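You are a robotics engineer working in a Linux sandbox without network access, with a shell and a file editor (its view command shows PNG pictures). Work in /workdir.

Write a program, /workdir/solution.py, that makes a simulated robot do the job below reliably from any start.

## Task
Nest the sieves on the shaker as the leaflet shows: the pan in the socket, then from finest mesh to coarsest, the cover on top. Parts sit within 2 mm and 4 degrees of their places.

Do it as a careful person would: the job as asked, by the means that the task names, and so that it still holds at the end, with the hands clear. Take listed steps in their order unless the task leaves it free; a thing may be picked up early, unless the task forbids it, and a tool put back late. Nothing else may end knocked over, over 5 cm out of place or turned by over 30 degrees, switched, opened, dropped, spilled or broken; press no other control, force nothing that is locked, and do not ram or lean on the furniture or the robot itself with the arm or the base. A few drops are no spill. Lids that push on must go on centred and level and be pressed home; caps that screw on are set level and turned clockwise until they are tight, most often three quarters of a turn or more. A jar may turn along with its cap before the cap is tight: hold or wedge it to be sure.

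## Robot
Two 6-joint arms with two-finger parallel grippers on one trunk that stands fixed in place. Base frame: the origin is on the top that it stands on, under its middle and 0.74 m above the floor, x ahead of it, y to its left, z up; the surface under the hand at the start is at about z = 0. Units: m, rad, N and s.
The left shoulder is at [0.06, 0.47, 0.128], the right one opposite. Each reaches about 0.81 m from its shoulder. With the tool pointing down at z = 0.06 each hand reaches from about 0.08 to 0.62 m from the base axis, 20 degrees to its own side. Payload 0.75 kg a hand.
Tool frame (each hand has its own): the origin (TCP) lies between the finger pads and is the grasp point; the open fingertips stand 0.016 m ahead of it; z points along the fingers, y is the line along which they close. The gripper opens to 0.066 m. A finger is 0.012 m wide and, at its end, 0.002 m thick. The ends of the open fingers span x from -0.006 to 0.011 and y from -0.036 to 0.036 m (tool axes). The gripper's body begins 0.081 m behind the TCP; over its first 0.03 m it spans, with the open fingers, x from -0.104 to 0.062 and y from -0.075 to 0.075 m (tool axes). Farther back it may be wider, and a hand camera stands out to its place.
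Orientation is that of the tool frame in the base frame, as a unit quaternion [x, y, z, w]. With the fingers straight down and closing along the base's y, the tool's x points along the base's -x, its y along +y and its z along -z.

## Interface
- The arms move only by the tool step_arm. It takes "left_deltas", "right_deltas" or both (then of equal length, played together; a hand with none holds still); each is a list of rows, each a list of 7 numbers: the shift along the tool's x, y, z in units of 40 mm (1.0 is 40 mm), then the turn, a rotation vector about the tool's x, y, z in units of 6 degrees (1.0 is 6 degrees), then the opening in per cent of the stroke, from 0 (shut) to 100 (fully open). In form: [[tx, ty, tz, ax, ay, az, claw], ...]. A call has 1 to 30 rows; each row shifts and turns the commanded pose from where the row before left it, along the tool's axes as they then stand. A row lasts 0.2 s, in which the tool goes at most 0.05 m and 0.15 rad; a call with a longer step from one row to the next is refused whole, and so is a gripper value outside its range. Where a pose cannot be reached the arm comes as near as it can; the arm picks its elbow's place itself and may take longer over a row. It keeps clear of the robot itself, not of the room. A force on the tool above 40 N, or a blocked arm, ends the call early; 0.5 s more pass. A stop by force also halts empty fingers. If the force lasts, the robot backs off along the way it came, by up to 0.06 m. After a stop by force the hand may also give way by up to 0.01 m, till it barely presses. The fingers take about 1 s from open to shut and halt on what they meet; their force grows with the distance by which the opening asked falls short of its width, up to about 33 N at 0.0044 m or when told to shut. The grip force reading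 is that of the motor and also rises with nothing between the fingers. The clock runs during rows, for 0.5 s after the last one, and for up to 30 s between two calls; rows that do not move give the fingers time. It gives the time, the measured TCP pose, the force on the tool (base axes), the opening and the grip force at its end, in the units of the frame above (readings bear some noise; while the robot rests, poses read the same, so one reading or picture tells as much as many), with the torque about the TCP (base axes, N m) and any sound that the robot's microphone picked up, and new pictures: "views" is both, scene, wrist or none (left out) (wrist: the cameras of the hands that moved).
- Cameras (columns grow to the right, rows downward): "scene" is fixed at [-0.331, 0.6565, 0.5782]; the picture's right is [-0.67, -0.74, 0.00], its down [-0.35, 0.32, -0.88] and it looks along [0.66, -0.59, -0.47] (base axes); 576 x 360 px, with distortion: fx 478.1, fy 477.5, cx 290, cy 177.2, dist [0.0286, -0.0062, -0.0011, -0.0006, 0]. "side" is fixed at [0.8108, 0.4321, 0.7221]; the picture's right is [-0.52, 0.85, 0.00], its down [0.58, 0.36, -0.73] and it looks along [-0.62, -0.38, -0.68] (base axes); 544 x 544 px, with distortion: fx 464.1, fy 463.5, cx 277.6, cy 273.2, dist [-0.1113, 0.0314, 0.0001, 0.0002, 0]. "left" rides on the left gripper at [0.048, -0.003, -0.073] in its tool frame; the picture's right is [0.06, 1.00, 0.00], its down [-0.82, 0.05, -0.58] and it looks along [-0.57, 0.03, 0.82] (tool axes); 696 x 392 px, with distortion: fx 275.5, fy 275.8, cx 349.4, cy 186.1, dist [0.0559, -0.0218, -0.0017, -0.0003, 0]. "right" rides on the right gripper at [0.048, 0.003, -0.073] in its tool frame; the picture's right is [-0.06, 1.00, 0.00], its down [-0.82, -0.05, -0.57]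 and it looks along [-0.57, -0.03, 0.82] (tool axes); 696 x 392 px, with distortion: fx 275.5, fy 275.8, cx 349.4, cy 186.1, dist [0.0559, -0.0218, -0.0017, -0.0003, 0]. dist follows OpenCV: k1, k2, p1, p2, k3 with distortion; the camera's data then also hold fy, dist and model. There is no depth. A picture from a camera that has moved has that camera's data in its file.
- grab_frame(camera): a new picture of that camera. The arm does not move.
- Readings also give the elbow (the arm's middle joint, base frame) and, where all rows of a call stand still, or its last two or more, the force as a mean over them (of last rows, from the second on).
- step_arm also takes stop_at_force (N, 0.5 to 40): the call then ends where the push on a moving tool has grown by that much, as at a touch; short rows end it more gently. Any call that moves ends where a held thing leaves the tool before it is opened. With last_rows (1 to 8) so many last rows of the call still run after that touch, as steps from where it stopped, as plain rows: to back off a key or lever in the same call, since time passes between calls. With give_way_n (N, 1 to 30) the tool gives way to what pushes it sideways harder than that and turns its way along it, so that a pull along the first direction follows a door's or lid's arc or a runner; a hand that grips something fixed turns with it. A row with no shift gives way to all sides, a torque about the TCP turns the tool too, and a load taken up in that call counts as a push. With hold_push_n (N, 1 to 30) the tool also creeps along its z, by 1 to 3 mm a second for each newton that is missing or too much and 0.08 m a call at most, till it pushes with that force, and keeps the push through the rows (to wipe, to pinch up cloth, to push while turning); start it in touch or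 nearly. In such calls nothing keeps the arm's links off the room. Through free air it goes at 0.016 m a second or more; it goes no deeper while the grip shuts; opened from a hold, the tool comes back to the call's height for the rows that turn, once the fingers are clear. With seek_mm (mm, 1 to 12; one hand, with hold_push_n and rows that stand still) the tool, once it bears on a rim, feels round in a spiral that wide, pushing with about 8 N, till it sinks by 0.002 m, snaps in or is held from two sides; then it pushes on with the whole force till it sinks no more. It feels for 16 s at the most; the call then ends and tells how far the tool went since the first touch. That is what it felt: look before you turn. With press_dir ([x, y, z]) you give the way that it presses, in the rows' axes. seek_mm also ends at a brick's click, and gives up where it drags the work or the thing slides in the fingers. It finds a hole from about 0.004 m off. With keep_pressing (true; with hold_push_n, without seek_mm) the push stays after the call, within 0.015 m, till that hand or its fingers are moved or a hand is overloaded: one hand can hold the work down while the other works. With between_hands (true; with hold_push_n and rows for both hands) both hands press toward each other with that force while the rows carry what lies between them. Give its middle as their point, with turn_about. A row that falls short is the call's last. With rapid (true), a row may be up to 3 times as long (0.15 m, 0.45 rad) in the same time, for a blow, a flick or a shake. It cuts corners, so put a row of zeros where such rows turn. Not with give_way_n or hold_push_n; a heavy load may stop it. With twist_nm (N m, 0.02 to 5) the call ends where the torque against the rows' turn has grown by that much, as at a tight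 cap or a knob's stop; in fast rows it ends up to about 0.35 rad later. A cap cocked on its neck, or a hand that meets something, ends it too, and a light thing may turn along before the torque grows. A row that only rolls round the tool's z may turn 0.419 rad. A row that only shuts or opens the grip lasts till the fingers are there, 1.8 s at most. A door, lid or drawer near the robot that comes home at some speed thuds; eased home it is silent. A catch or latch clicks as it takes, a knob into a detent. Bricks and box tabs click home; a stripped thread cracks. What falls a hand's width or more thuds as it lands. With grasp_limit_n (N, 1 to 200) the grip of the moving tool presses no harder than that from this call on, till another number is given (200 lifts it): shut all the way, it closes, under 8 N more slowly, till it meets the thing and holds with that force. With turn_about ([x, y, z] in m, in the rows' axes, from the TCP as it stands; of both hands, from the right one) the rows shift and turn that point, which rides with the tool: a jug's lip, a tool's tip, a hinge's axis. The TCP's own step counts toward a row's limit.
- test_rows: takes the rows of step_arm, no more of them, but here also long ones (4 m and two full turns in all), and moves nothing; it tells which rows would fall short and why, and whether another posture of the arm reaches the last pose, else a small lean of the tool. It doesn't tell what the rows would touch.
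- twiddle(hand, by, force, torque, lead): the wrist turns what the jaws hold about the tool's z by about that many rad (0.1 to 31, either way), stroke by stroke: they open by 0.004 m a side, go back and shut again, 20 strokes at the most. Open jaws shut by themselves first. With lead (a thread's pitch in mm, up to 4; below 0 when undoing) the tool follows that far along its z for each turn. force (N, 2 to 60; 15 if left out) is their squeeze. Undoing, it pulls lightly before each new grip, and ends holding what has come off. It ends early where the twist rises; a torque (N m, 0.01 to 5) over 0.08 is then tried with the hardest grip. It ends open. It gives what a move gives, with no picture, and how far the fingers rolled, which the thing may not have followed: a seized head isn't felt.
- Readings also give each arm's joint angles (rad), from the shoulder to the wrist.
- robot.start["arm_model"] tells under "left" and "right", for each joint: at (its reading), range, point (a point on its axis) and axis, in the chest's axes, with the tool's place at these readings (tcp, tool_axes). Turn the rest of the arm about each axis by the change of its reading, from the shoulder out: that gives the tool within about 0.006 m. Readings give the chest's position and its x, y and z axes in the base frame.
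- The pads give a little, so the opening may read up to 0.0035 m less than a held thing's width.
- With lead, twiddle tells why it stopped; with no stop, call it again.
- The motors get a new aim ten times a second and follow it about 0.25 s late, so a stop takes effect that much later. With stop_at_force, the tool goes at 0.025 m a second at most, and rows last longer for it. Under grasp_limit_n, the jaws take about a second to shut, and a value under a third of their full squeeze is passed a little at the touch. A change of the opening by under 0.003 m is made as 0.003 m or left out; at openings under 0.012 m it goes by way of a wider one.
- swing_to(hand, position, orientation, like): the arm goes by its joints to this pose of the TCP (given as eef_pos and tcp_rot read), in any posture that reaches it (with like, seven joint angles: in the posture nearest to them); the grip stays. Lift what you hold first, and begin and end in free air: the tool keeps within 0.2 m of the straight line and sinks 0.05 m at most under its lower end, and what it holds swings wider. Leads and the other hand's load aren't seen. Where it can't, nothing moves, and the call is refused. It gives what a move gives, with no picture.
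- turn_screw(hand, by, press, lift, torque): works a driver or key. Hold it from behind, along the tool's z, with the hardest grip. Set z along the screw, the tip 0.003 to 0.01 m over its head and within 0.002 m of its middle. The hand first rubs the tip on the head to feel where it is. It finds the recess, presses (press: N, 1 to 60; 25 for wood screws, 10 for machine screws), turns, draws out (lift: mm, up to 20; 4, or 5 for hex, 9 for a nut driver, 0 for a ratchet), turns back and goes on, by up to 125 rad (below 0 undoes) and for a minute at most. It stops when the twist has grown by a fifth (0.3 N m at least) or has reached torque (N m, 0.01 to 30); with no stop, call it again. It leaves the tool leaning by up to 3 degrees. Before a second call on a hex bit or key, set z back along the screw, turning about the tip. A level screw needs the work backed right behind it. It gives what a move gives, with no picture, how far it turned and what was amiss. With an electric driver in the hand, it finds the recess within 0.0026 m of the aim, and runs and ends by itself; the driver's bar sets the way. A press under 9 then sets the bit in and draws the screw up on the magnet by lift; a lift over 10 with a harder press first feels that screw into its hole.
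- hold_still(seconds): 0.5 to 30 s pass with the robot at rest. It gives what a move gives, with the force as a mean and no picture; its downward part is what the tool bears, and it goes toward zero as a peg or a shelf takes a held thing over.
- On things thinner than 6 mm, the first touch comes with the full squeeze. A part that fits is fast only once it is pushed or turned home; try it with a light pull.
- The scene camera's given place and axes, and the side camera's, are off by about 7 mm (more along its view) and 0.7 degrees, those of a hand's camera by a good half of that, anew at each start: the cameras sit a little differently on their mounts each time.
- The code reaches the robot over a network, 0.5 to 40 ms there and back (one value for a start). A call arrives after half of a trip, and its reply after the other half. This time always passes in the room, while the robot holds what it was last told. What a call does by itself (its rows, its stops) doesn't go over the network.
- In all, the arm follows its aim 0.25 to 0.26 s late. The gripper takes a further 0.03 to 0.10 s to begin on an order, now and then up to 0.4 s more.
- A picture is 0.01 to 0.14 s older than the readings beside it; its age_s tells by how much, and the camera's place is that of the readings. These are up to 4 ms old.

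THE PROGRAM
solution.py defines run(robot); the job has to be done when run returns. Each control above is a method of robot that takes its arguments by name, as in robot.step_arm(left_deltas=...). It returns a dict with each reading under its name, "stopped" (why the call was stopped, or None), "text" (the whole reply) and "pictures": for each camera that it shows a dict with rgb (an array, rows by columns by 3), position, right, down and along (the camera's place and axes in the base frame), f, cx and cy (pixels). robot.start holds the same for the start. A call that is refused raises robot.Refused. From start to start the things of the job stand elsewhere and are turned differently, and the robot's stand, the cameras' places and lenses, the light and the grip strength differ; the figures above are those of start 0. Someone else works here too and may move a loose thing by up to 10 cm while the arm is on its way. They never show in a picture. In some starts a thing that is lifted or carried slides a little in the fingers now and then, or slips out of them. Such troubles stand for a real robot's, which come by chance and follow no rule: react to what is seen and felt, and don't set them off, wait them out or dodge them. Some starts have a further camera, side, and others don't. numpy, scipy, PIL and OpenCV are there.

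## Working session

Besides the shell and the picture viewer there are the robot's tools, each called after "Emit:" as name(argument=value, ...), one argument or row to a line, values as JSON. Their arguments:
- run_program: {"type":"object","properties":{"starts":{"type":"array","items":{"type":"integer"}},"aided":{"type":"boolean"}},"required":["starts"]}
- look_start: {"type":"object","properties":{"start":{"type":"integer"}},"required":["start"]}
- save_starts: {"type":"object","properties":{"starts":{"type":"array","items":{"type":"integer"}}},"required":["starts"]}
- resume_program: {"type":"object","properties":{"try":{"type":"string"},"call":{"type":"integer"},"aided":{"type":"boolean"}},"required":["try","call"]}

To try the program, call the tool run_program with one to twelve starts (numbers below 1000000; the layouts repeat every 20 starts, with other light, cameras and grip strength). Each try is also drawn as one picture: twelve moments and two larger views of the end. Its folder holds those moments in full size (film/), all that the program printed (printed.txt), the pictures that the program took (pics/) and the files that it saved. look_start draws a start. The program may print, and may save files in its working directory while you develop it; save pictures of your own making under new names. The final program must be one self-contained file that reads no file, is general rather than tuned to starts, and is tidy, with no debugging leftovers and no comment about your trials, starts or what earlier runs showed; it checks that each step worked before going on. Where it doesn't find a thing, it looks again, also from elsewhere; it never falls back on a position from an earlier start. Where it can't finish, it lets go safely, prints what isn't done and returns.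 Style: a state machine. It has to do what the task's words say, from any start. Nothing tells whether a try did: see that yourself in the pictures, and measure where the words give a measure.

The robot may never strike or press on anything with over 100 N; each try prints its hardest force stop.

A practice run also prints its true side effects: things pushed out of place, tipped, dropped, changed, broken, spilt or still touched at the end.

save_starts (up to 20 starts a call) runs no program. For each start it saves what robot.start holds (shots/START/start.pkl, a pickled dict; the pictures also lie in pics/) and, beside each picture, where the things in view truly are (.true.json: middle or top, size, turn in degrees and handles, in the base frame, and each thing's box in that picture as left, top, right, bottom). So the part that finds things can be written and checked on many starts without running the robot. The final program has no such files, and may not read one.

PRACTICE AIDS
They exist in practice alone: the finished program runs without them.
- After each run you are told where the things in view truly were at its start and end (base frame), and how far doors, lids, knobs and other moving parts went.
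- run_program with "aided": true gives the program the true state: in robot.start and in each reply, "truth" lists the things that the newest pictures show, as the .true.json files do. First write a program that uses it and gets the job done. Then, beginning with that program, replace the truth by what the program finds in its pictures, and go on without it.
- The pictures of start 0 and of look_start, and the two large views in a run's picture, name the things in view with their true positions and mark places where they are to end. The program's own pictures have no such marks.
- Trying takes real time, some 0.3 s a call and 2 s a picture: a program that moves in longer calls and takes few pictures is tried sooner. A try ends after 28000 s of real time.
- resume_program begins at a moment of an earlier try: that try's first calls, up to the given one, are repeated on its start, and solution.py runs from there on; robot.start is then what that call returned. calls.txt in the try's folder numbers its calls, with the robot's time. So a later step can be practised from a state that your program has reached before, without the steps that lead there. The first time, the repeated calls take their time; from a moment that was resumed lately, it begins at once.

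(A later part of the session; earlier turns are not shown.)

View /workdir/runs/008_start2/film.png

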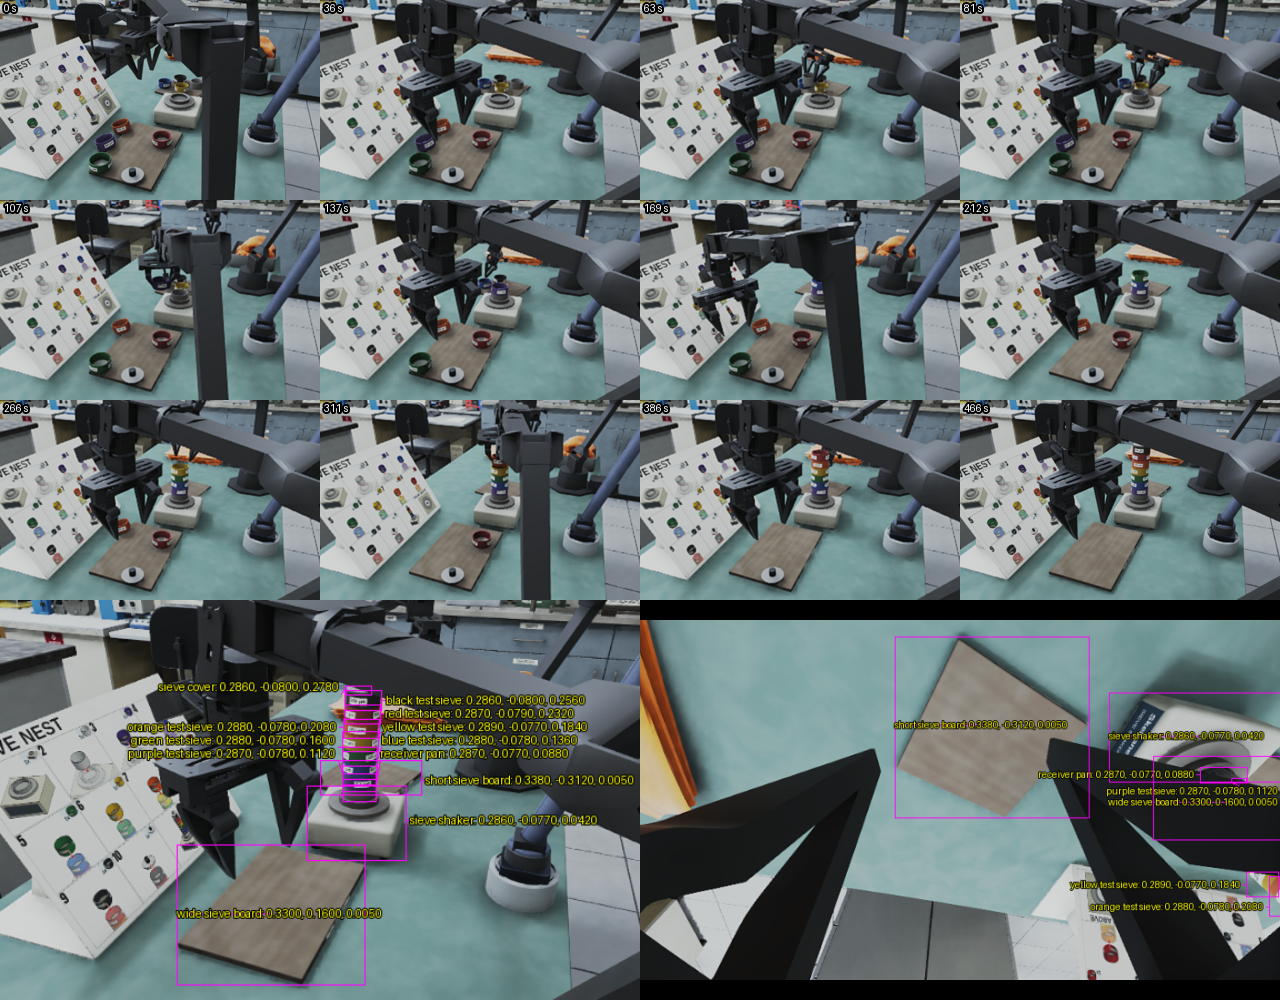

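```bash
cd /workdir; wc -l runs/008_start2/printed.txt; grep -v nudge runs/008_start2/printed.txt | cut -c1-130 | head -90
```

```text
472 runs/008_start2/printed.txt
> survey pan None try 0
   scan pic 1 {'red': 0.79, 'green': 0.67, 'cover': 0.88, 'orange': 0.78} False
   scan pic 2 {'red': 0.82, 'green': 0.7, 'orange': 0.75, 'cover': 0.89, 'purple': 0.77} True
   scan pic 3 {'yellow': 0.83, 'blue': 0.7, 'black': 0.69, 'pan': 0.86} True
   scan pic 4 {'yellow': 0.88, 'blue': 0.73, 'pan': 0.86, 'black': 0.7} True
> view_socket pan right try 0
   fit#0 pic5 SOCKET m0.66 s1.00 d [0.8 0.5 4.7] tilt [ 0.1 -0.5] tool [-13.8  -3.1  82.7]
   fit#1 pic6 SOCKET m0.70 s0.97 d [-10.2   0.2  -2.6] tilt [0.4 0.5] tool [-7.3 14.  94. ]
> choose pan right try 0
   scan pic 7 {'yellow': 0.85, 'blue': 0.69, 'pan': 0.9, 'black': 0.81} True
   grasp cost 0.1 lean 20 swerve 10 offsets [-0.6 -0.2 -0.1  1.4  0.3 -1. ]
> reach pan right try 1
   fit#2 pic8 PAN m0.82 s0.95 d [ 0.8  0.7 -1.2] tilt [-0.3 -0.3] tool [11.5 -0.  55. ]
   fit#3 pic9 PAN m0.77 s0.98 d [ 0.3 -0.1  0.1] tilt [-0.3 -0.2] tool [ 8.7  0.6 20.3]
> grip pan right try 1
   fit#4 pic10 PAN m0.79 s0.78 d [0.3 0.8 0.6] tilt [ 0.4 -0.1] tool [ 0.1 -0.3  1.6]
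   opening 0.0556
> carry pan right try 1
   fit#5 pic11 PAN m0.71 s0.78 d [-0. -0.  0.] tilt [-0.2 -0.4] tool [ 0.1 -0.3  1.6]
   fit#6 pic11 SOCKET m0.68 s0.61 d [ 0.   1.6 -0.4] tilt [-0.3  0.2] tool [15.2 70.9 57.7]
> align pan right try 1
   fit#7 pic12 PAN m0.77 s0.78 d [-0.1 -0.1  0.1] tilt [-0.5 -0.5] tool [ 0.2 -0.3  1.5]
   fit#8 pic12 SOCKET m0.68 s0.42 d [ 0.7 -1.2 -0.2] tilt [-0.  0.] tool [14.8 -0.8 37.9]
   truth pan ([286, -76, 107], 0) on ([286, -77, 42], 0)
> lower pan right try 1
   fit#9 pic13 PAN m0.76 s0.75 d [-0.2 -0.3  0.9] tilt [-0.  -0.1] tool [ 0.2 -0.4  0.5]
   truth pan ([286, -77, 88], 0) on ([286, -77, 42], 0)
> release pan right try 1
   fit#10 pic14 PAN m0.66 s1.00 d [ 0.1 -0.1  1.3] tilt [ 0.  -0.1] tool [-3.1  0.4 40. ]
   truth pan ([286, -77, 88], 0) on ([286, -77, 42], 0)
> choose purple right try 0
   scan pic 15 {'purple': 0.85} True
   grasp cost 0.0 lean 25 swerve 0 offsets [ 0.5 -0.  -0.2 -0.2 -1.5 -2.9]
> reach purple left try 1
   fit#11 pic16 SIEVE m0.83 s1.00 d [ 0.8 -1.3 -0.2] tilt [16.1 -0.2] tool [ 8.7 -0.9 38.8]
   fit#12 pic17 SIEVE m0.79 s0.98 d [-0.1  0.  -0.4] tilt [16.1 -0.2] tool [11.3 -0.6 20.1]
> grip purple left try 1
   fit#13 pic18 SIEVE m0.68 s0.74 d [ 1.2 -0.6  0.3] tilt [19.  -2.4] tool [-2.   0.3 -0.9]
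   opening 0.0563
> carry purple left try 1
   fit#14 pic19 SIEVE m0.70 s0.74 d [-0.   0.1  0.1] tilt [ 0.1 -0.6] tool [-2.   0.3 -1. ]
   fit#15 pic19 PAN m0.70 s0.83 d [-0.7  0.3  1.5] tilt [ 0.1 -0.2] tool [ 18.2 -70.3  49.2]
> align purple left try 1
   fit#16 pic20 SIEVE m0.68 s0.74 d [-0.   0.1  0. ] tilt [-0.5  0.1] tool [-1.9  0.3 -1. ]
   fit#17 pic20 PAN m0.64 s0.34 d [0.8 0.1 0. ] tilt [0.1 0. ] tool [16.4  1.1 33.2]
   truth purple ([285, -77, 127], 1) on ([286, -77, 88], 0)
> lower purple left try 1
   fit#18 pic21 SIEVE m0.66 s0.73 d [-0.1  0.1  0.6] tilt [ 0.6 -0.8] tool [-2.1  0.3 -1.7]
   truth purple ([287, -78, 112], 0) on ([287, -78, 88], 0)
> release purple left try 1
   fit#19 pic22 SIEVE m0.75 s1.00 d [ 0.2 -1.3 -0. ] tilt [ 0.2 -0.1] tool [-7.1 -1.2 32.6]
   truth purple ([287, -78, 112], 0) on ([287, -78, 88], 0)
> choose blue left try 0
   scan pic 23 {'blue': 0.8} True
   grasp cost 0.0 lean 25 swerve -10 offsets [-0.8  0.  -0.1  1.4  0.  -1.1]
> reach blue right try 1
   fit#20 pic24 SIEVE m0.71 s0.97 d [-0.2 -0.7 -0.4] tilt [-0.   0.1] tool [10.4 -1.4 44.6]
   fit#21 pic25 SIEVE m0.68 s0.97 d [ 0.1 -0.2  0.3] tilt [-0.2  0.1] tool [ 9.9  0.6 19.6]
> grip blue right try 1
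   fit#22 pic26 SIEVE m0.73 s0.76 d [ 0.5  0.6 -0.8] tilt [2.  0.9] tool [-0.4 -0.2 -0.3]
   opening 0.0567
> carry blue right try 1
   fit#23 pic27 SIEVE m0.73 s0.76 d [-0.  0.  0.] tilt [0.2 0.5] tool [-0.4 -0.2 -0.3]
   fit#24 pic27 SIEVE m0.74 s0.75 d [-1.1 -0.1 -0.1] tilt [-0.1  0.2] tool [19.5 70.3 43.8]
> align blue right try 1
   fit#25 pic28 SIEVE m0.70 s0.76 d [-0.1 -0.1  0.1] tilt [-0.6 -0.6] tool [-0.3 -0.2 -0.4]
   fit#26 pic28 SIEVE m0.51 s0.29 d [ 0.4 -0.5 -0.2] tilt [-0.1 -0.1] tool [17.5 -0.4 34.9]
   truth blue ([286, -79, 153], 1) on ([287, -78, 112], 0)
> lower blue right try 1
   fit#27 pic29 SIEVE m0.63 s0.74 d [-0.4 -0.7  1.1] tilt [-0.8 -1. ] tool [-0.1 -0.2 -1.7]
   truth blue ([286, -78, 136], 1) on ([286, -78, 112], 0)
> release blue right try 1
   fit#28 pic30 SIEVE m0.74 s1.00 d [-0.1 -0.  -0.2] tilt [0.  0.1] tool [ 1.7 -1.1 46.8]
   truth blue ([286, -78, 136], 0) on ([286, -78, 112], 0)
> choose green right try 0
   scan pic 31 {'green': 0.81, 'red': 0.78} True
   grasp cost 0.0 lean 25 swerve 28 offsets [ 0.3 -0.  -0.1 -0.3 -1.9 -3.1]
> reach green left try 1
   fit#29 pic32 SIEVE m0.74 s1.00 d [ 0.1 -0.4  0.1] tilt [0.2 0. ] tool [10.2  0.9 44.6]
   fit#30 pic33 SIEVE m0.72 s0.99 d [-0.1 -0.  -0.5] tilt [ 0.2 -0.3] tool [11.  -0.3 20.4]
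> grip green left try 1
   fit#31 pic34 SIEVE m0.65 s0.72 d [ 0.1 -1.   0.2] tilt [ 2.1 -1. ] tool [-1.9  0.1 -1.7]
   opening 0.0553
> carry green left try 1
   fit#32 pic35 SIEVE m0.66 s0.74 d [ 0.3 -0.5 -0.6] tilt [ 0.1 -0.5] tool [-2.1  0.1 -0.9]
   fit#33 pic35 SIEVE m0.74 s0.82 d [-0.4  0.3  0.3] tilt [-0.2 -0.4] tool [ 18.4 -67.8  49.7]
> align green left try 1
   fit#34 pic36 SIEVE m0.65 s0.72 d [-0.2  0.5  0.5] tilt [-0.7 -0. ] tool [-1.9  0.1 -1.5]
   fit#35 pic36 SIEVE m0.57 s0.38 d [ 0.7  0.6 -0. ] tilt [0. 0.] tool [17.2  1.  33.5]
   truth green ([286, -79, 176], 1) on ([286, -78, 136], 0)
```

```bash
cd /workdir && ls -la . src dev runs && wc -l src/*.py && cat src/p1_base.py src/p2_vision.py
```

```text
.:
total 96
drwxr-xr-x  9 agent agent  4096 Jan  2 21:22 .
drwxr-xr-x 22 root  root   4096 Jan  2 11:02 ..
drwxr-xr-x  2 agent agent  4096 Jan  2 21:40 dev
drwxr-xr-x  2 agent agent  4096 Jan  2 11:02 pics
drwxr-xr-x 14 agent agent  4096 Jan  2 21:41 runs
drwxr-xr-x 22 agent agent  4096 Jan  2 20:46 shots
-rw-r--r--  1 agent agent 57440 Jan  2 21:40 solution.py
drwxr-xr-x  2 agent agent  4096 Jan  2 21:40 src
drwxr-xr-x  3 agent agent  4096 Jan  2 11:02 start0
drwxr-xr-x  2 agent agent  4096 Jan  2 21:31 tmp

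dev:
total 108
drwxr-xr-x 2 agent agent 4096 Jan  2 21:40 .
drwxr-xr-x 9 agent agent 4096 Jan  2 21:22 ..
-rw-r--r-- 1 agent agent  716 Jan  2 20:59 an1.py
-rw-r--r-- 1 agent agent  423 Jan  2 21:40 build.py
-rw-r--r-- 1 agent agent  567 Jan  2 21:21 crop.py
-rw-r--r-- 1 agent agent 1740 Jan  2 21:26 dbg.py
-rw-r--r-- 1 agent agent 1519 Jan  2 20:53 exp2.py
-rw-r--r-- 1 agent agent 1794 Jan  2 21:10 exp3.py
-rw-r--r-- 1 agent agent 1367 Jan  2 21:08 exp4.py
-rw-r--r-- 1 agent agent  980 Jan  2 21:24 fing.py
-rw-r--r-- 1 agent agent 2503 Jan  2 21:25 fing2.py
-rw-r--r-- 1 agent agent 2531 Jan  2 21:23 geo.py
-rw-r--r-- 1 agent agent 3891 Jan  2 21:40 hook.py
-rw-r--r-- 1 agent agent 3456 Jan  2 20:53 lib0.py
-rw-r--r-- 1 agent agent 3724 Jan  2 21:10 lib1.py
-rw-r--r-- 1 agent agent  708 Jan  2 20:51 mont.py
-rw-r--r-- 1 agent agent  498 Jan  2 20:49 ov.py
-rw-r--r-- 1 agent agent 1152 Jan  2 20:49 ov2.py
-rw-r--r-- 1 agent agent  471 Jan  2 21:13 show.py
-rw-r--r-- 1 agent agent  777 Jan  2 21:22 t1.py
-rw-r--r-- 1 agent agent  488 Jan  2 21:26 t2.py
-rw-r--r-- 1 agent agent 1638 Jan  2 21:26 t3.py
-rw-r--r-- 1 agent agent  741 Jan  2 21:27 t4.py
-rw-r--r-- 1 agent agent 1365 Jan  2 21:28 t5.py
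-rw-r--r-- 1 agent agent 1745 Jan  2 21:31 t6.py
-rw-r--r-- 1 agent agent 1394 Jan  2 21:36 t7.py
-rw-r--r-- 1 agent agent  352 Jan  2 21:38 t8.py

runs:
total 56
drwxr-xr-x 14 agent agent 4096 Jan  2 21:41 .
drwxr-xr-x  9 agent agent 4096 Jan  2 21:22 ..
drwxr-xr-x  4 agent agent 4096 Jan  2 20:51 002_start0
drwxr-xr-x  4 agent agent 4096 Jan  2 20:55 003_start0
drwxr-xr-x  4 agent agent 4096 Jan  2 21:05 004_start1
drwxr-xr-x  4 agent agent 4096 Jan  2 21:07 005_start1
drwxr-xr-x  4 agent agent 4096 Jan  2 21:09 006_start1
drwxr-xr-x  4 agent agent 4096 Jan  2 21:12 007_start13
drwxr-xr-x  4 agent agent 4096 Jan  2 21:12 007_start16
drwxr-xr-x  4 agent agent 4096 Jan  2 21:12 007_start18
drwxr-xr-x  4 agent agent 4096 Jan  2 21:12 007_start2
drwxr-xr-x  4 agent agent 4096 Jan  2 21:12 007_start6
drwxr-xr-x  4 agent agent 4096 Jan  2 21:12 007_start9
drwxr-xr-x  4 agent agent 4096 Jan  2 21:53 008_start2

src:
total 72
drwxr-xr-x 2 agent agent  4096 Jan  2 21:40 .
drwxr-xr-x 9 agent agent  4096 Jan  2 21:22 ..
-rw-r--r-- 1 agent agent  1609 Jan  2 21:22 p1_base.py
-rw-r--r-- 1 agent agent 15545 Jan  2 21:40 p2_vision.py
-rw-r--r-- 1 agent agent  5405 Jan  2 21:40 p3_find.py
-rw-r--r-- 1 agent agent 10229 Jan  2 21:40 p4_arm.py
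-rw-r--r-- 1 agent agent  6490 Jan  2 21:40 p5_plan.py
-rw-r--r-- 1 agent agent 14121 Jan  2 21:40 p6_job.py
   61 src/p1_base.py
  290 src/p2_vision.py
  105 src/p3_find.py
  213 src/p4_arm.py
  138 src/p5_plan.py
  329 src/p6_job.py
 1136 total
from dataclasses import dataclass, field, replace

import cv2
import numpy as np
from scipy.spatial.transform import Rotation

MM = 0.001
DEG = np.pi / 180
UP = np.array([0.0, 0.0, 1.0])


# ---------------------------------------------------------------- geometry

def norm(v):
    return np.linalg.norm(v, axis=-1)


def unit(v):
    return v / np.maximum(norm(v), 1e-12)[..., None]


def turn(vector):
    """The rotation matrix of a rotation vector."""
    angle = norm(vector)
    if angle < 1e-12:
        return np.eye(3)
    x, y, z = np.asarray(vector) / angle
    cross = np.array([[0, -z, y], [z, 0, -x], [-y, x, 0]])
    return np.eye(3) + np.sin(angle) * cross + (1 - np.cos(angle)) * cross @ cross


def rotvec(matrix):
    return Rotation.from_matrix(matrix).as_rotvec()


def swing(a, b):
    """The rotation vector of the shortest turn from unit vector a to b."""
    axis = np.cross(a, b)
    return unit(axis) * np.arctan2(norm(axis), a @ b)


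def pointing(heading, lean):
    """The tool's axes when it points down, leaning forward along a heading."""
    return turn(UP * heading) @ turn([0, -lean, 0]) @ np.diag([-1.0, 1.0, -1.0])


@dataclass(frozen=True)
class Pose:
    """Where a round part is: the middle of its upper face, and its axis."""
    top: np.ndarray
    axis: np.ndarray

    def out_of(self, origin, axes):
        return Pose(origin + axes @ self.top, axes @ self.axis)

    def into(self, origin, axes):
        return Pose(axes.T @ (self.top - origin), axes.T @ self.axis)

    def raised(self, height):
        return Pose(self.top + height * self.axis, self.axis)


# ---------------------------------------------------------------- the parts

@dataclass(frozen=True)
class Shape:
    """A turned part, in mm; heights count from its upper face."""
    edges: tuple    # radius, height, weight, shade on the near side and on the far side (1: brighter inside)
    walls: tuple    # radius, lower end, upper end
    solids: tuple   # inner radius, outer radius, lower end, upper end


SIEVE = Shape(edges=((29, 0, 1, 1, 0), (26.7, 0, 0.6, 0, -1), (22.6, -21.5, 0.6, 1, 1), (29, -24, 0.8, 0, 0)),
              walls=((29, -24, 0),),
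              solids=((26.7, 29, -24, 0),))
PAN = Shape(edges=((29, 0, 1, 1, 1), (26.7, 0, 0.6, -1, -1), (26.2, -29, 0.4, 0, 0), (29, -31, 0.5, 0, 0)),
            walls=((29, -31, 0),),
            solids=((26.7, 29, -31, 0),))
COVER = Shape(edges=((29, 0, 1, 1, 0), (8.4, 17, 0.8, 1, 0), (9, 0, 1, -1, -1)),
              walls=((9, 0, 16),),
              solids=((0, 29, -3, 0), (0, 9, 0, 16)))
SOCKET = Shape(edges=((36.4, 0, 1, 1, 0), (31.2, 0, 1, -1, -1), (29.7, -1.6, 0.5, 1, -1), (36.4, -12, 0.8, -1, -1),
                      (55.2, -12, 0.8, 1, -1)),
               walls=(),
               solids=((29.7, 36.4, -12, -1.6), (31.2, 36.4, -1.6, 0)))

# The edges of one open finger in the tool frame (mm): back of the pad, tip, outer flank.
FINGER_EDGES = (((-1.4, 33, 15), (-10.5, 33, -40), 16),
                ((-0.5, 33, 16), (7.5, 33, 16), 6),
                ((10.1, 35, 13), (20.5, 48, -30), 16))
FINGER_OUTLINE = ((-13, 33, -55), (-1.3, 33, 16), (9.4, 34, 16), (20.5, 48, -30), (26, 62, -45), (28, 75, -55))
FULL_OPENING = 66 * MM


def hidden(solids, points, eye):
    """Which points the solids hide from the eye, all in the part's own frame (mm)."""
    ray = eye - points
    rise = np.where(np.abs(ray[..., 2]) < 1e-6, 1e-6, ray[..., 2])
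    a = np.maximum(ray[..., 0] ** 2 + ray[..., 1] ** 2, 1e-9)
    b = points[..., 0] * ray[..., 0] + points[..., 1] * ray[..., 1]
    c = points[..., 0] ** 2 + points[..., 1] ** 2
    result = np.zeros(a.shape, bool)
    for inner, outer, low, high in solids:
        ends = (low + 0.1 - points[..., 2]) / rise, (high - 0.1 - points[..., 2]) / rise
        first, last = np.maximum(np.minimum(*ends), 0), np.minimum(np.maximum(*ends), 1)
        nearest = np.clip(-b / a, first, last)
        least, most = (a * nearest + 2 * b) * nearest + c, np.maximum(
            (a * first + 2 * b) * first, (a * last + 2 * b) * last) + c
        result |= (last > first) & (least < (outer - 0.05) ** 2) & (most > (inner + 0.05) ** 2)
    return result


def local_frames(tops, axes, eye):
    """For each pose a frame (rows x, y, z) whose x points to the eye's side, and the eye in it."""
    offset = eye - tops
    height = (offset * axes).sum(-1, keepdims=True)
    toward = unit(offset - height * axes + 1e-9 * np.cross(axes, [0.6, 0.8, 0.0]))
    frames = np.stack([toward, np.cross(axes, toward), axes], -2)
    return frames, np.einsum("...ij,...j->...i", frames, offset) / MM


def outline(shape, tops, axes, eye, count):
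    """Points along a shape's edges at many poses: place, direction, weight (0 if hidden), shade."""
    frames, eyes = local_frames(tops, axes, eye)
    points, along, weight, shade = [], [], [], []
    for radius, height, worth, near, far in shape.edges:
        angle = np.linspace(0, 2 * np.pi, int(count * min(1, radius / 16)), endpoint=False) + 0.03
        ring = np.stack([np.cos(angle), np.sin(angle), 0 * angle], -1)
        points.append(np.broadcast_to(radius * ring + height * UP, (len(tops),) + ring.shape))
        along.append(np.cross(UP, ring))
        weight += [worth] * len(ring)
        shade.append(np.where(ring[:, 0] * eyes[:, :1] > radius, near, far))
    weight = [np.broadcast_to(weight, (len(tops), len(weight)))]
    for radius, low, high in shape.walls:
        heights = np.linspace(low, high, count // 8 + 2)[1:-1]
        cosine = np.minimum(radius / np.maximum(eyes[:, :1], 1e-6), 1)
        for side in (-1, 1):
            points.append(np.stack(np.broadcast_arrays(
                radius * cosine, side * radius * np.sqrt(1 - cosine ** 2), heights), -1))
            along.append(np.tile(UP, (len(heights), 1)))
            weight.append(np.repeat(cosine < 0.9, len(heights), 1))
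            shade.append(np.zeros((len(tops), len(heights))))
    points = np.concatenate(points, 1)
    weight = np.concatenate(weight, 1) * ~hidden(shape.solids, points, eyes[:, None])
    return tops[:, None] + MM * points @ frames, np.concatenate(along) @ frames, weight, np.concatenate(shade, 1)


# ---------------------------------------------------------------- pictures

def sample(image, pixels, how=cv2.INTER_LINEAR):
    grid = np.ascontiguousarray(pixels, np.float32).reshape(len(pixels), -1, 2)
    values = cv2.remap(image, grid, None, how, borderMode=cv2.BORDER_REPLICATE)
    return values.reshape(pixels.shape[:-1] + image.shape[2:])


def edge_field(image, blur):
    """How strong an edge each pixel holds, with twice its normal's angle as a vector."""
    smooth = cv2.GaussianBlur(image, (0, 0), blur)
    level = cv2.GaussianBlur(image.mean(2), (0, 0), 3 * blur) + 40
    gx, gy = (cv2.Sobel(smooth, cv2.CV_32F, *order) * (blur / 8) for order in ((1, 0), (0, 1)))
    twice = np.dstack([(gx * gx - gy * gy).mean(2), 2 * (gx * gy).mean(2)])
    return cv2.GaussianBlur(twice / (norm(twice) + (0.03 * level) ** 2)[..., None], (0, 0), 0.7 * blur)


class View:
    """A hand camera's picture, with the camera's place in the base frame."""

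    def __init__(self, picture, shift=0.0):
        self.image = cv2.GaussianBlur(picture["rgb"].astype(np.float32), (0, 0), 0.5)
        self.eye = np.array(picture["position"]) + shift
        self.axes = Rotation.from_matrix([picture[k] for k in ("right", "down", "along")]).as_matrix()
        self.focal = np.array([picture["f"], picture.get("fy", picture["f"])])
        self.centre = np.array([picture["cx"], picture["cy"]])
        self.lens = np.array(picture.get("dist", np.zeros(5)), float)
        self.clear = np.zeros(self.image.shape[:2], np.uint8)
        self.clear[2:-2, 2:-2] = 1
        self.screens = []
        self.fields = {}

    def project(self, points):
        seen = (points - self.eye) @ self.axes.T
        depth = np.maximum(seen[..., 2], 1e-3)
        x, y = np.clip(seen[..., 0] / depth, -1.7, 1.7), np.clip(seen[..., 1] / depth, -1.0, 1.0)
        k1, k2, p1, p2, k3 = self.lens
        r2 = x * x + y * y
        gain = 1 + r2 * (k1 + r2 * (k2 + r2 * k3))
        bent = np.stack([x * gain + 2 * p1 * x * y + p2 * (r2 + 2 * x * x),
                         y * gain + 2 * p2 * x * y + p1 * (r2 + 2 * y * y)], -1)
        return bent * self.focal + self.centre

    def scale(self, point):
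        """Pixels to the millimetre at a point."""
        return self.focal[0] * MM / max((point - self.eye) @ self.axes[2], 0.03)

    def mask_fingers(self, origin, axes, opening):
        """Leaves out what lies behind the fingers."""
        corners = np.array(FINGER_OUTLINE) * MM - [0, (FULL_OPENING - opening) / 2, 0]
        height, width = self.clear.shape
        for side in (-1, 1):
            rim = self.project(origin + corners * [1, side, 1] @ axes.T)
            rim = np.vstack([rim, [width * (0.5 + side), 2 * height], [rim[0, 0], 2 * height]]).astype(np.int32)
            cv2.fillPoly(self.clear, [rim], 0)
            cv2.polylines(self.clear, [rim], True, 0, 4)

    def shows(self, points, pixels):
        shown = sample(self.clear, pixels, cv2.INTER_NEAREST) > 0
        for solids, pose in self.screens:
            frame, eye = local_frames(pose.top, pose.axis, self.eye)
            shown &= ~hidden(solids, (points - pose.top) @ frame.T / MM, eye)
        return shown

    def trace(self, shape, tops, axes, count):
        """A shape's edge points at many poses, with their pixels, normals, weights and shades."""
        points, along, weight, shade = outline(shape, tops, axes, self.eye, count)
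        pixels = self.project(points)
        step = self.project(points + 0.1 * MM * along) - pixels
        normals = unit(step[..., ::-1] * [-1, 1])
        return points, pixels, normals, weight, self.shows(points, pixels), shade

    def rough_score(self, shape, tops, axes, blur):
        if blur not in self.fields:
            self.fields[blur] = edge_field(self.image, blur)
        _, pixels, normals, weight, shown, _ = self.trace(shape, tops, axes, 24)
        found, (x, y) = sample(self.fields[blur], pixels), np.moveaxis(normals, -1, 0)
        match = found[..., 0] * (x * x - y * y) + found[..., 1] * 2 * x * y
        return (weight * shown * match).sum(1) / ((weight * shown).sum(1) + 0.1 * weight.sum(1))

    def edges_near(self, pixels, normals, shade, reach):
        """The offsets (px) along each normal at which edges lie, and how clear each is (0 to 1)."""
        offsets = np.arange(-reach - 1, reach + 1.1, 0.5)
        sideways = np.array([-2.4, -1.2, 0, 1.2, 2.4])[:, None] * (normals[:, None, None, ::-1] * [-1, 1])
        strip = pixels[:, None, None] + offsets[:, None, None] * normals[:, None, None] + sideways
        profile = sample(self.image, strip, cv2.INTER_CUBIC).mean(2)
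        slope = profile[:, 2:] - profile[:, :-2]
        size = norm(slope) / np.sqrt(3)
        before, at, after = size[:, :-2], size[:, 1:-1], size[:, 2:]
        peak = (at > before) & (at >= after) & (shade[:, None] * slope[:, 1:-1].sum(2) <= 0)
        where = offsets[2:-2] + 0.25 * (before - after) / np.minimum(before - 2 * at + after, -1e-6) * peak
        faint = 0.03 * (profile.mean(2)[:, 2:-2] + 40)
        return where, peak * at ** 2 / (at ** 2 + faint ** 2)


# ---------------------------------------------------------------- fitting a shape

@dataclass(frozen=True)
class Guess:
    """An expected pose, and how far it may be off across its axis, along it (m) and in tilt."""
    pose: Pose
    across: float
    along: float
    tilt: float

    def basis(self):
        first = unit(np.cross(self.pose.axis, [0.3, 0.95, 0.01]))
        return np.array([first, np.cross(self.pose.axis, first), self.pose.axis])

    def poses(self, errors):
        """Tops and axes for errors given in units of the doubt."""
        basis = self.basis()
        tops = self.pose.top + errors[:, :3] * [self.across, self.across, self.along] @ basis
        return tops, unit(self.pose.axis + self.tilt * errors[:, 3:] @ basis[:2])


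@dataclass(frozen=True)
class Fit:
    pose: Pose
    match: float     # share of the edges in view that the picture bears out
    shown: float     # share of the edges that are in view
    worth: float     # match, less a charge for straying from the guess
    error: np.ndarray


def refine(view, shape, guess, error, widths):
    """Draws the shape's edges onto the picture's, with a capture width (px) that narrows."""
    probes = np.vstack([np.zeros(5), 1e-3 * np.eye(5)])
    for width in widths:
        tops, axes = guess.poses(error + probes)
        points, pixels, normals, weight, shown, shade = view.trace(shape, tops[:1], axes[:1], 48)
        use = (weight[0] > 0) & shown[0]
        share = weight[0, use].sum() / weight.sum()
        if use.sum() < 12:
            return Fit(Pose(tops[0], axes[0]), 0.0, share, -1.0, error)
        points, pixels, normals, weight = points[0, use], pixels[0, use], normals[0, use], weight[0, use]
        moved = tops[1:, None] + points - tops[0] + np.cross(np.cross(axes[0], axes[1:])[:, None], points - tops[0])
        slopes = ((view.project(moved) - pixels) * normals).sum(2).T / 1e-3
        inward = np.sign(((pixels - view.project(tops[0] + ((points - tops[0]) @ axes[0])[:, None] * axes[0]))
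                          * normals).sum(1))
        where, clear = view.edges_near(pixels, normals, shade[0, use] * inward, np.ceil(2.5 * width))
        step = np.zeros(5)
        for _ in range(3):
            pull = clear * np.exp(-0.5 * ((where - (slopes @ step)[:, None]) / width) ** 2)
            pull = pull * clear
            total = pull.sum(1)
            trust = 0.25 * weight * total / (total + 0.25) / width ** 2
            goal = (pull * where).sum(1) / np.maximum(total, 1e-9)
            step = np.linalg.solve((slopes.T * trust) @ slopes + np.eye(5), slopes.T @ (trust * goal) - error)
        error = error + step
    borne = (clear * np.exp(-0.5 * ((where - (slopes @ step)[:, None]) / 0.8) ** 2)).max(1)
    match = weight @ borne / (weight.sum() + 3)
    tops, axes = guess.poses(error[None])
    return Fit(Pose(tops[0], axes[0]), match, share, match - 0.005 * error @ error, error)


def locate(view, shape, guess, rounds=2):
    """The best fit of a shape near a guess: random searches on blurred edges, then fine fits."""
    scale = view.scale(guess.pose.top)
    blur = 1.0 if scale < 1.3 else 1.6 if scale < 2.1 else 2.4
    grain = np.minimum([2 * MM / guess.across] * 2 + [3 * MM / guess.along] + [5 * DEG / guess.tilt] * 2, 0.6)
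    random = np.random.default_rng(0)

    def best(errors, count):
        score = view.rough_score(shape, *guess.poses(errors), blur) - 0.005 * (errors ** 2).sum(1)
        return errors[np.argsort(-score)[:count]]

    fits = [refine(view, shape, guess, np.zeros(5), (1.4 * blur, 0.9 * blur, 0.9))]
    seeds = 1.2 * random.normal(size=(1200, 5))
    for _ in range(rounds):
        seeds = best(np.repeat(best(seeds, 16), 30, 0) + 0.7 * grain * random.normal(size=(480, 5)), 80)
        starts = []
        for seed in seeds:
            if len(starts) < 6 and all(norm((seed - other) / grain) > 1.5 for other in starts):
                starts.append(seed)
        fits += [refine(view, shape, guess, start, (1.4 * blur, 0.9 * blur, 0.9)) for start in starts]
        leader = max(fits, key=lambda fit: fit.worth).error
        seeds, blur = leader + grain * random.normal(size=(800, 5)), 1.0
    return refine(view, shape, guess, leader, (0.8, 0.6, 0.6))


def camera_shift(shots):
    """How far a hand's camera truly sits from its stated place (tool axes), from its open fingers."""
    picture, origin, axes = shots[0]
    view = View(dict(picture, rgb=np.mean([shot[0]["rgb"] for shot in shots], 0)))
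    view.eye, view.axes = axes.T @ (view.eye - origin), view.axes @ axes
    lines = [(np.multiply(a, [1, side, 1]) * MM, np.multiply(b, [1, side, 1]) * MM, count)
             for a, b, count in FINGER_EDGES for side in (-1, 1)]
    points = np.vstack([np.linspace(a, b, count) for a, b, count in lines])
    along = np.vstack([np.tile(unit(b - a), (count, 1)) for a, b, count in lines])
    normals = unit((view.project(points + 0.1 * MM * along) - view.project(points))[:, ::-1] * [-1, 1])
    twice = np.stack([normals[:, 0] ** 2 - normals[:, 1] ** 2, 2 * normals[:, 0] * normals[:, 1]], -1)
    grid = np.stack(np.meshgrid(np.arange(-10, 11), np.arange(-7, 8), np.arange(-14, 15)), -1).reshape(-1, 3) * MM
    found = sample(edge_field(view.image, 2.0), view.project(points - grid[:, None]))
    shift = grid[(found * twice).sum((1, 2)).argmax()]
    for width in (3.0, 2.0, 1.5, 1.5):
        pixels = view.project(points - shift)
        slopes = ((view.project(points - shift - MM * np.eye(3)[:, None]) - pixels) * normals).sum(2).T
        where, clear = view.edges_near(pixels, normals, np.zeros(len(points)), 7)
        pull = clear ** 2 * np.exp(-0.5 * (where / width) ** 2)
        shift = shift + MM * np.linalg.solve((slopes.T * pull.sum(1)) @ slopes + 0.1 * np.eye(3),
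                                             slopes.T @ (pull * where).sum(1))
    return shift
```

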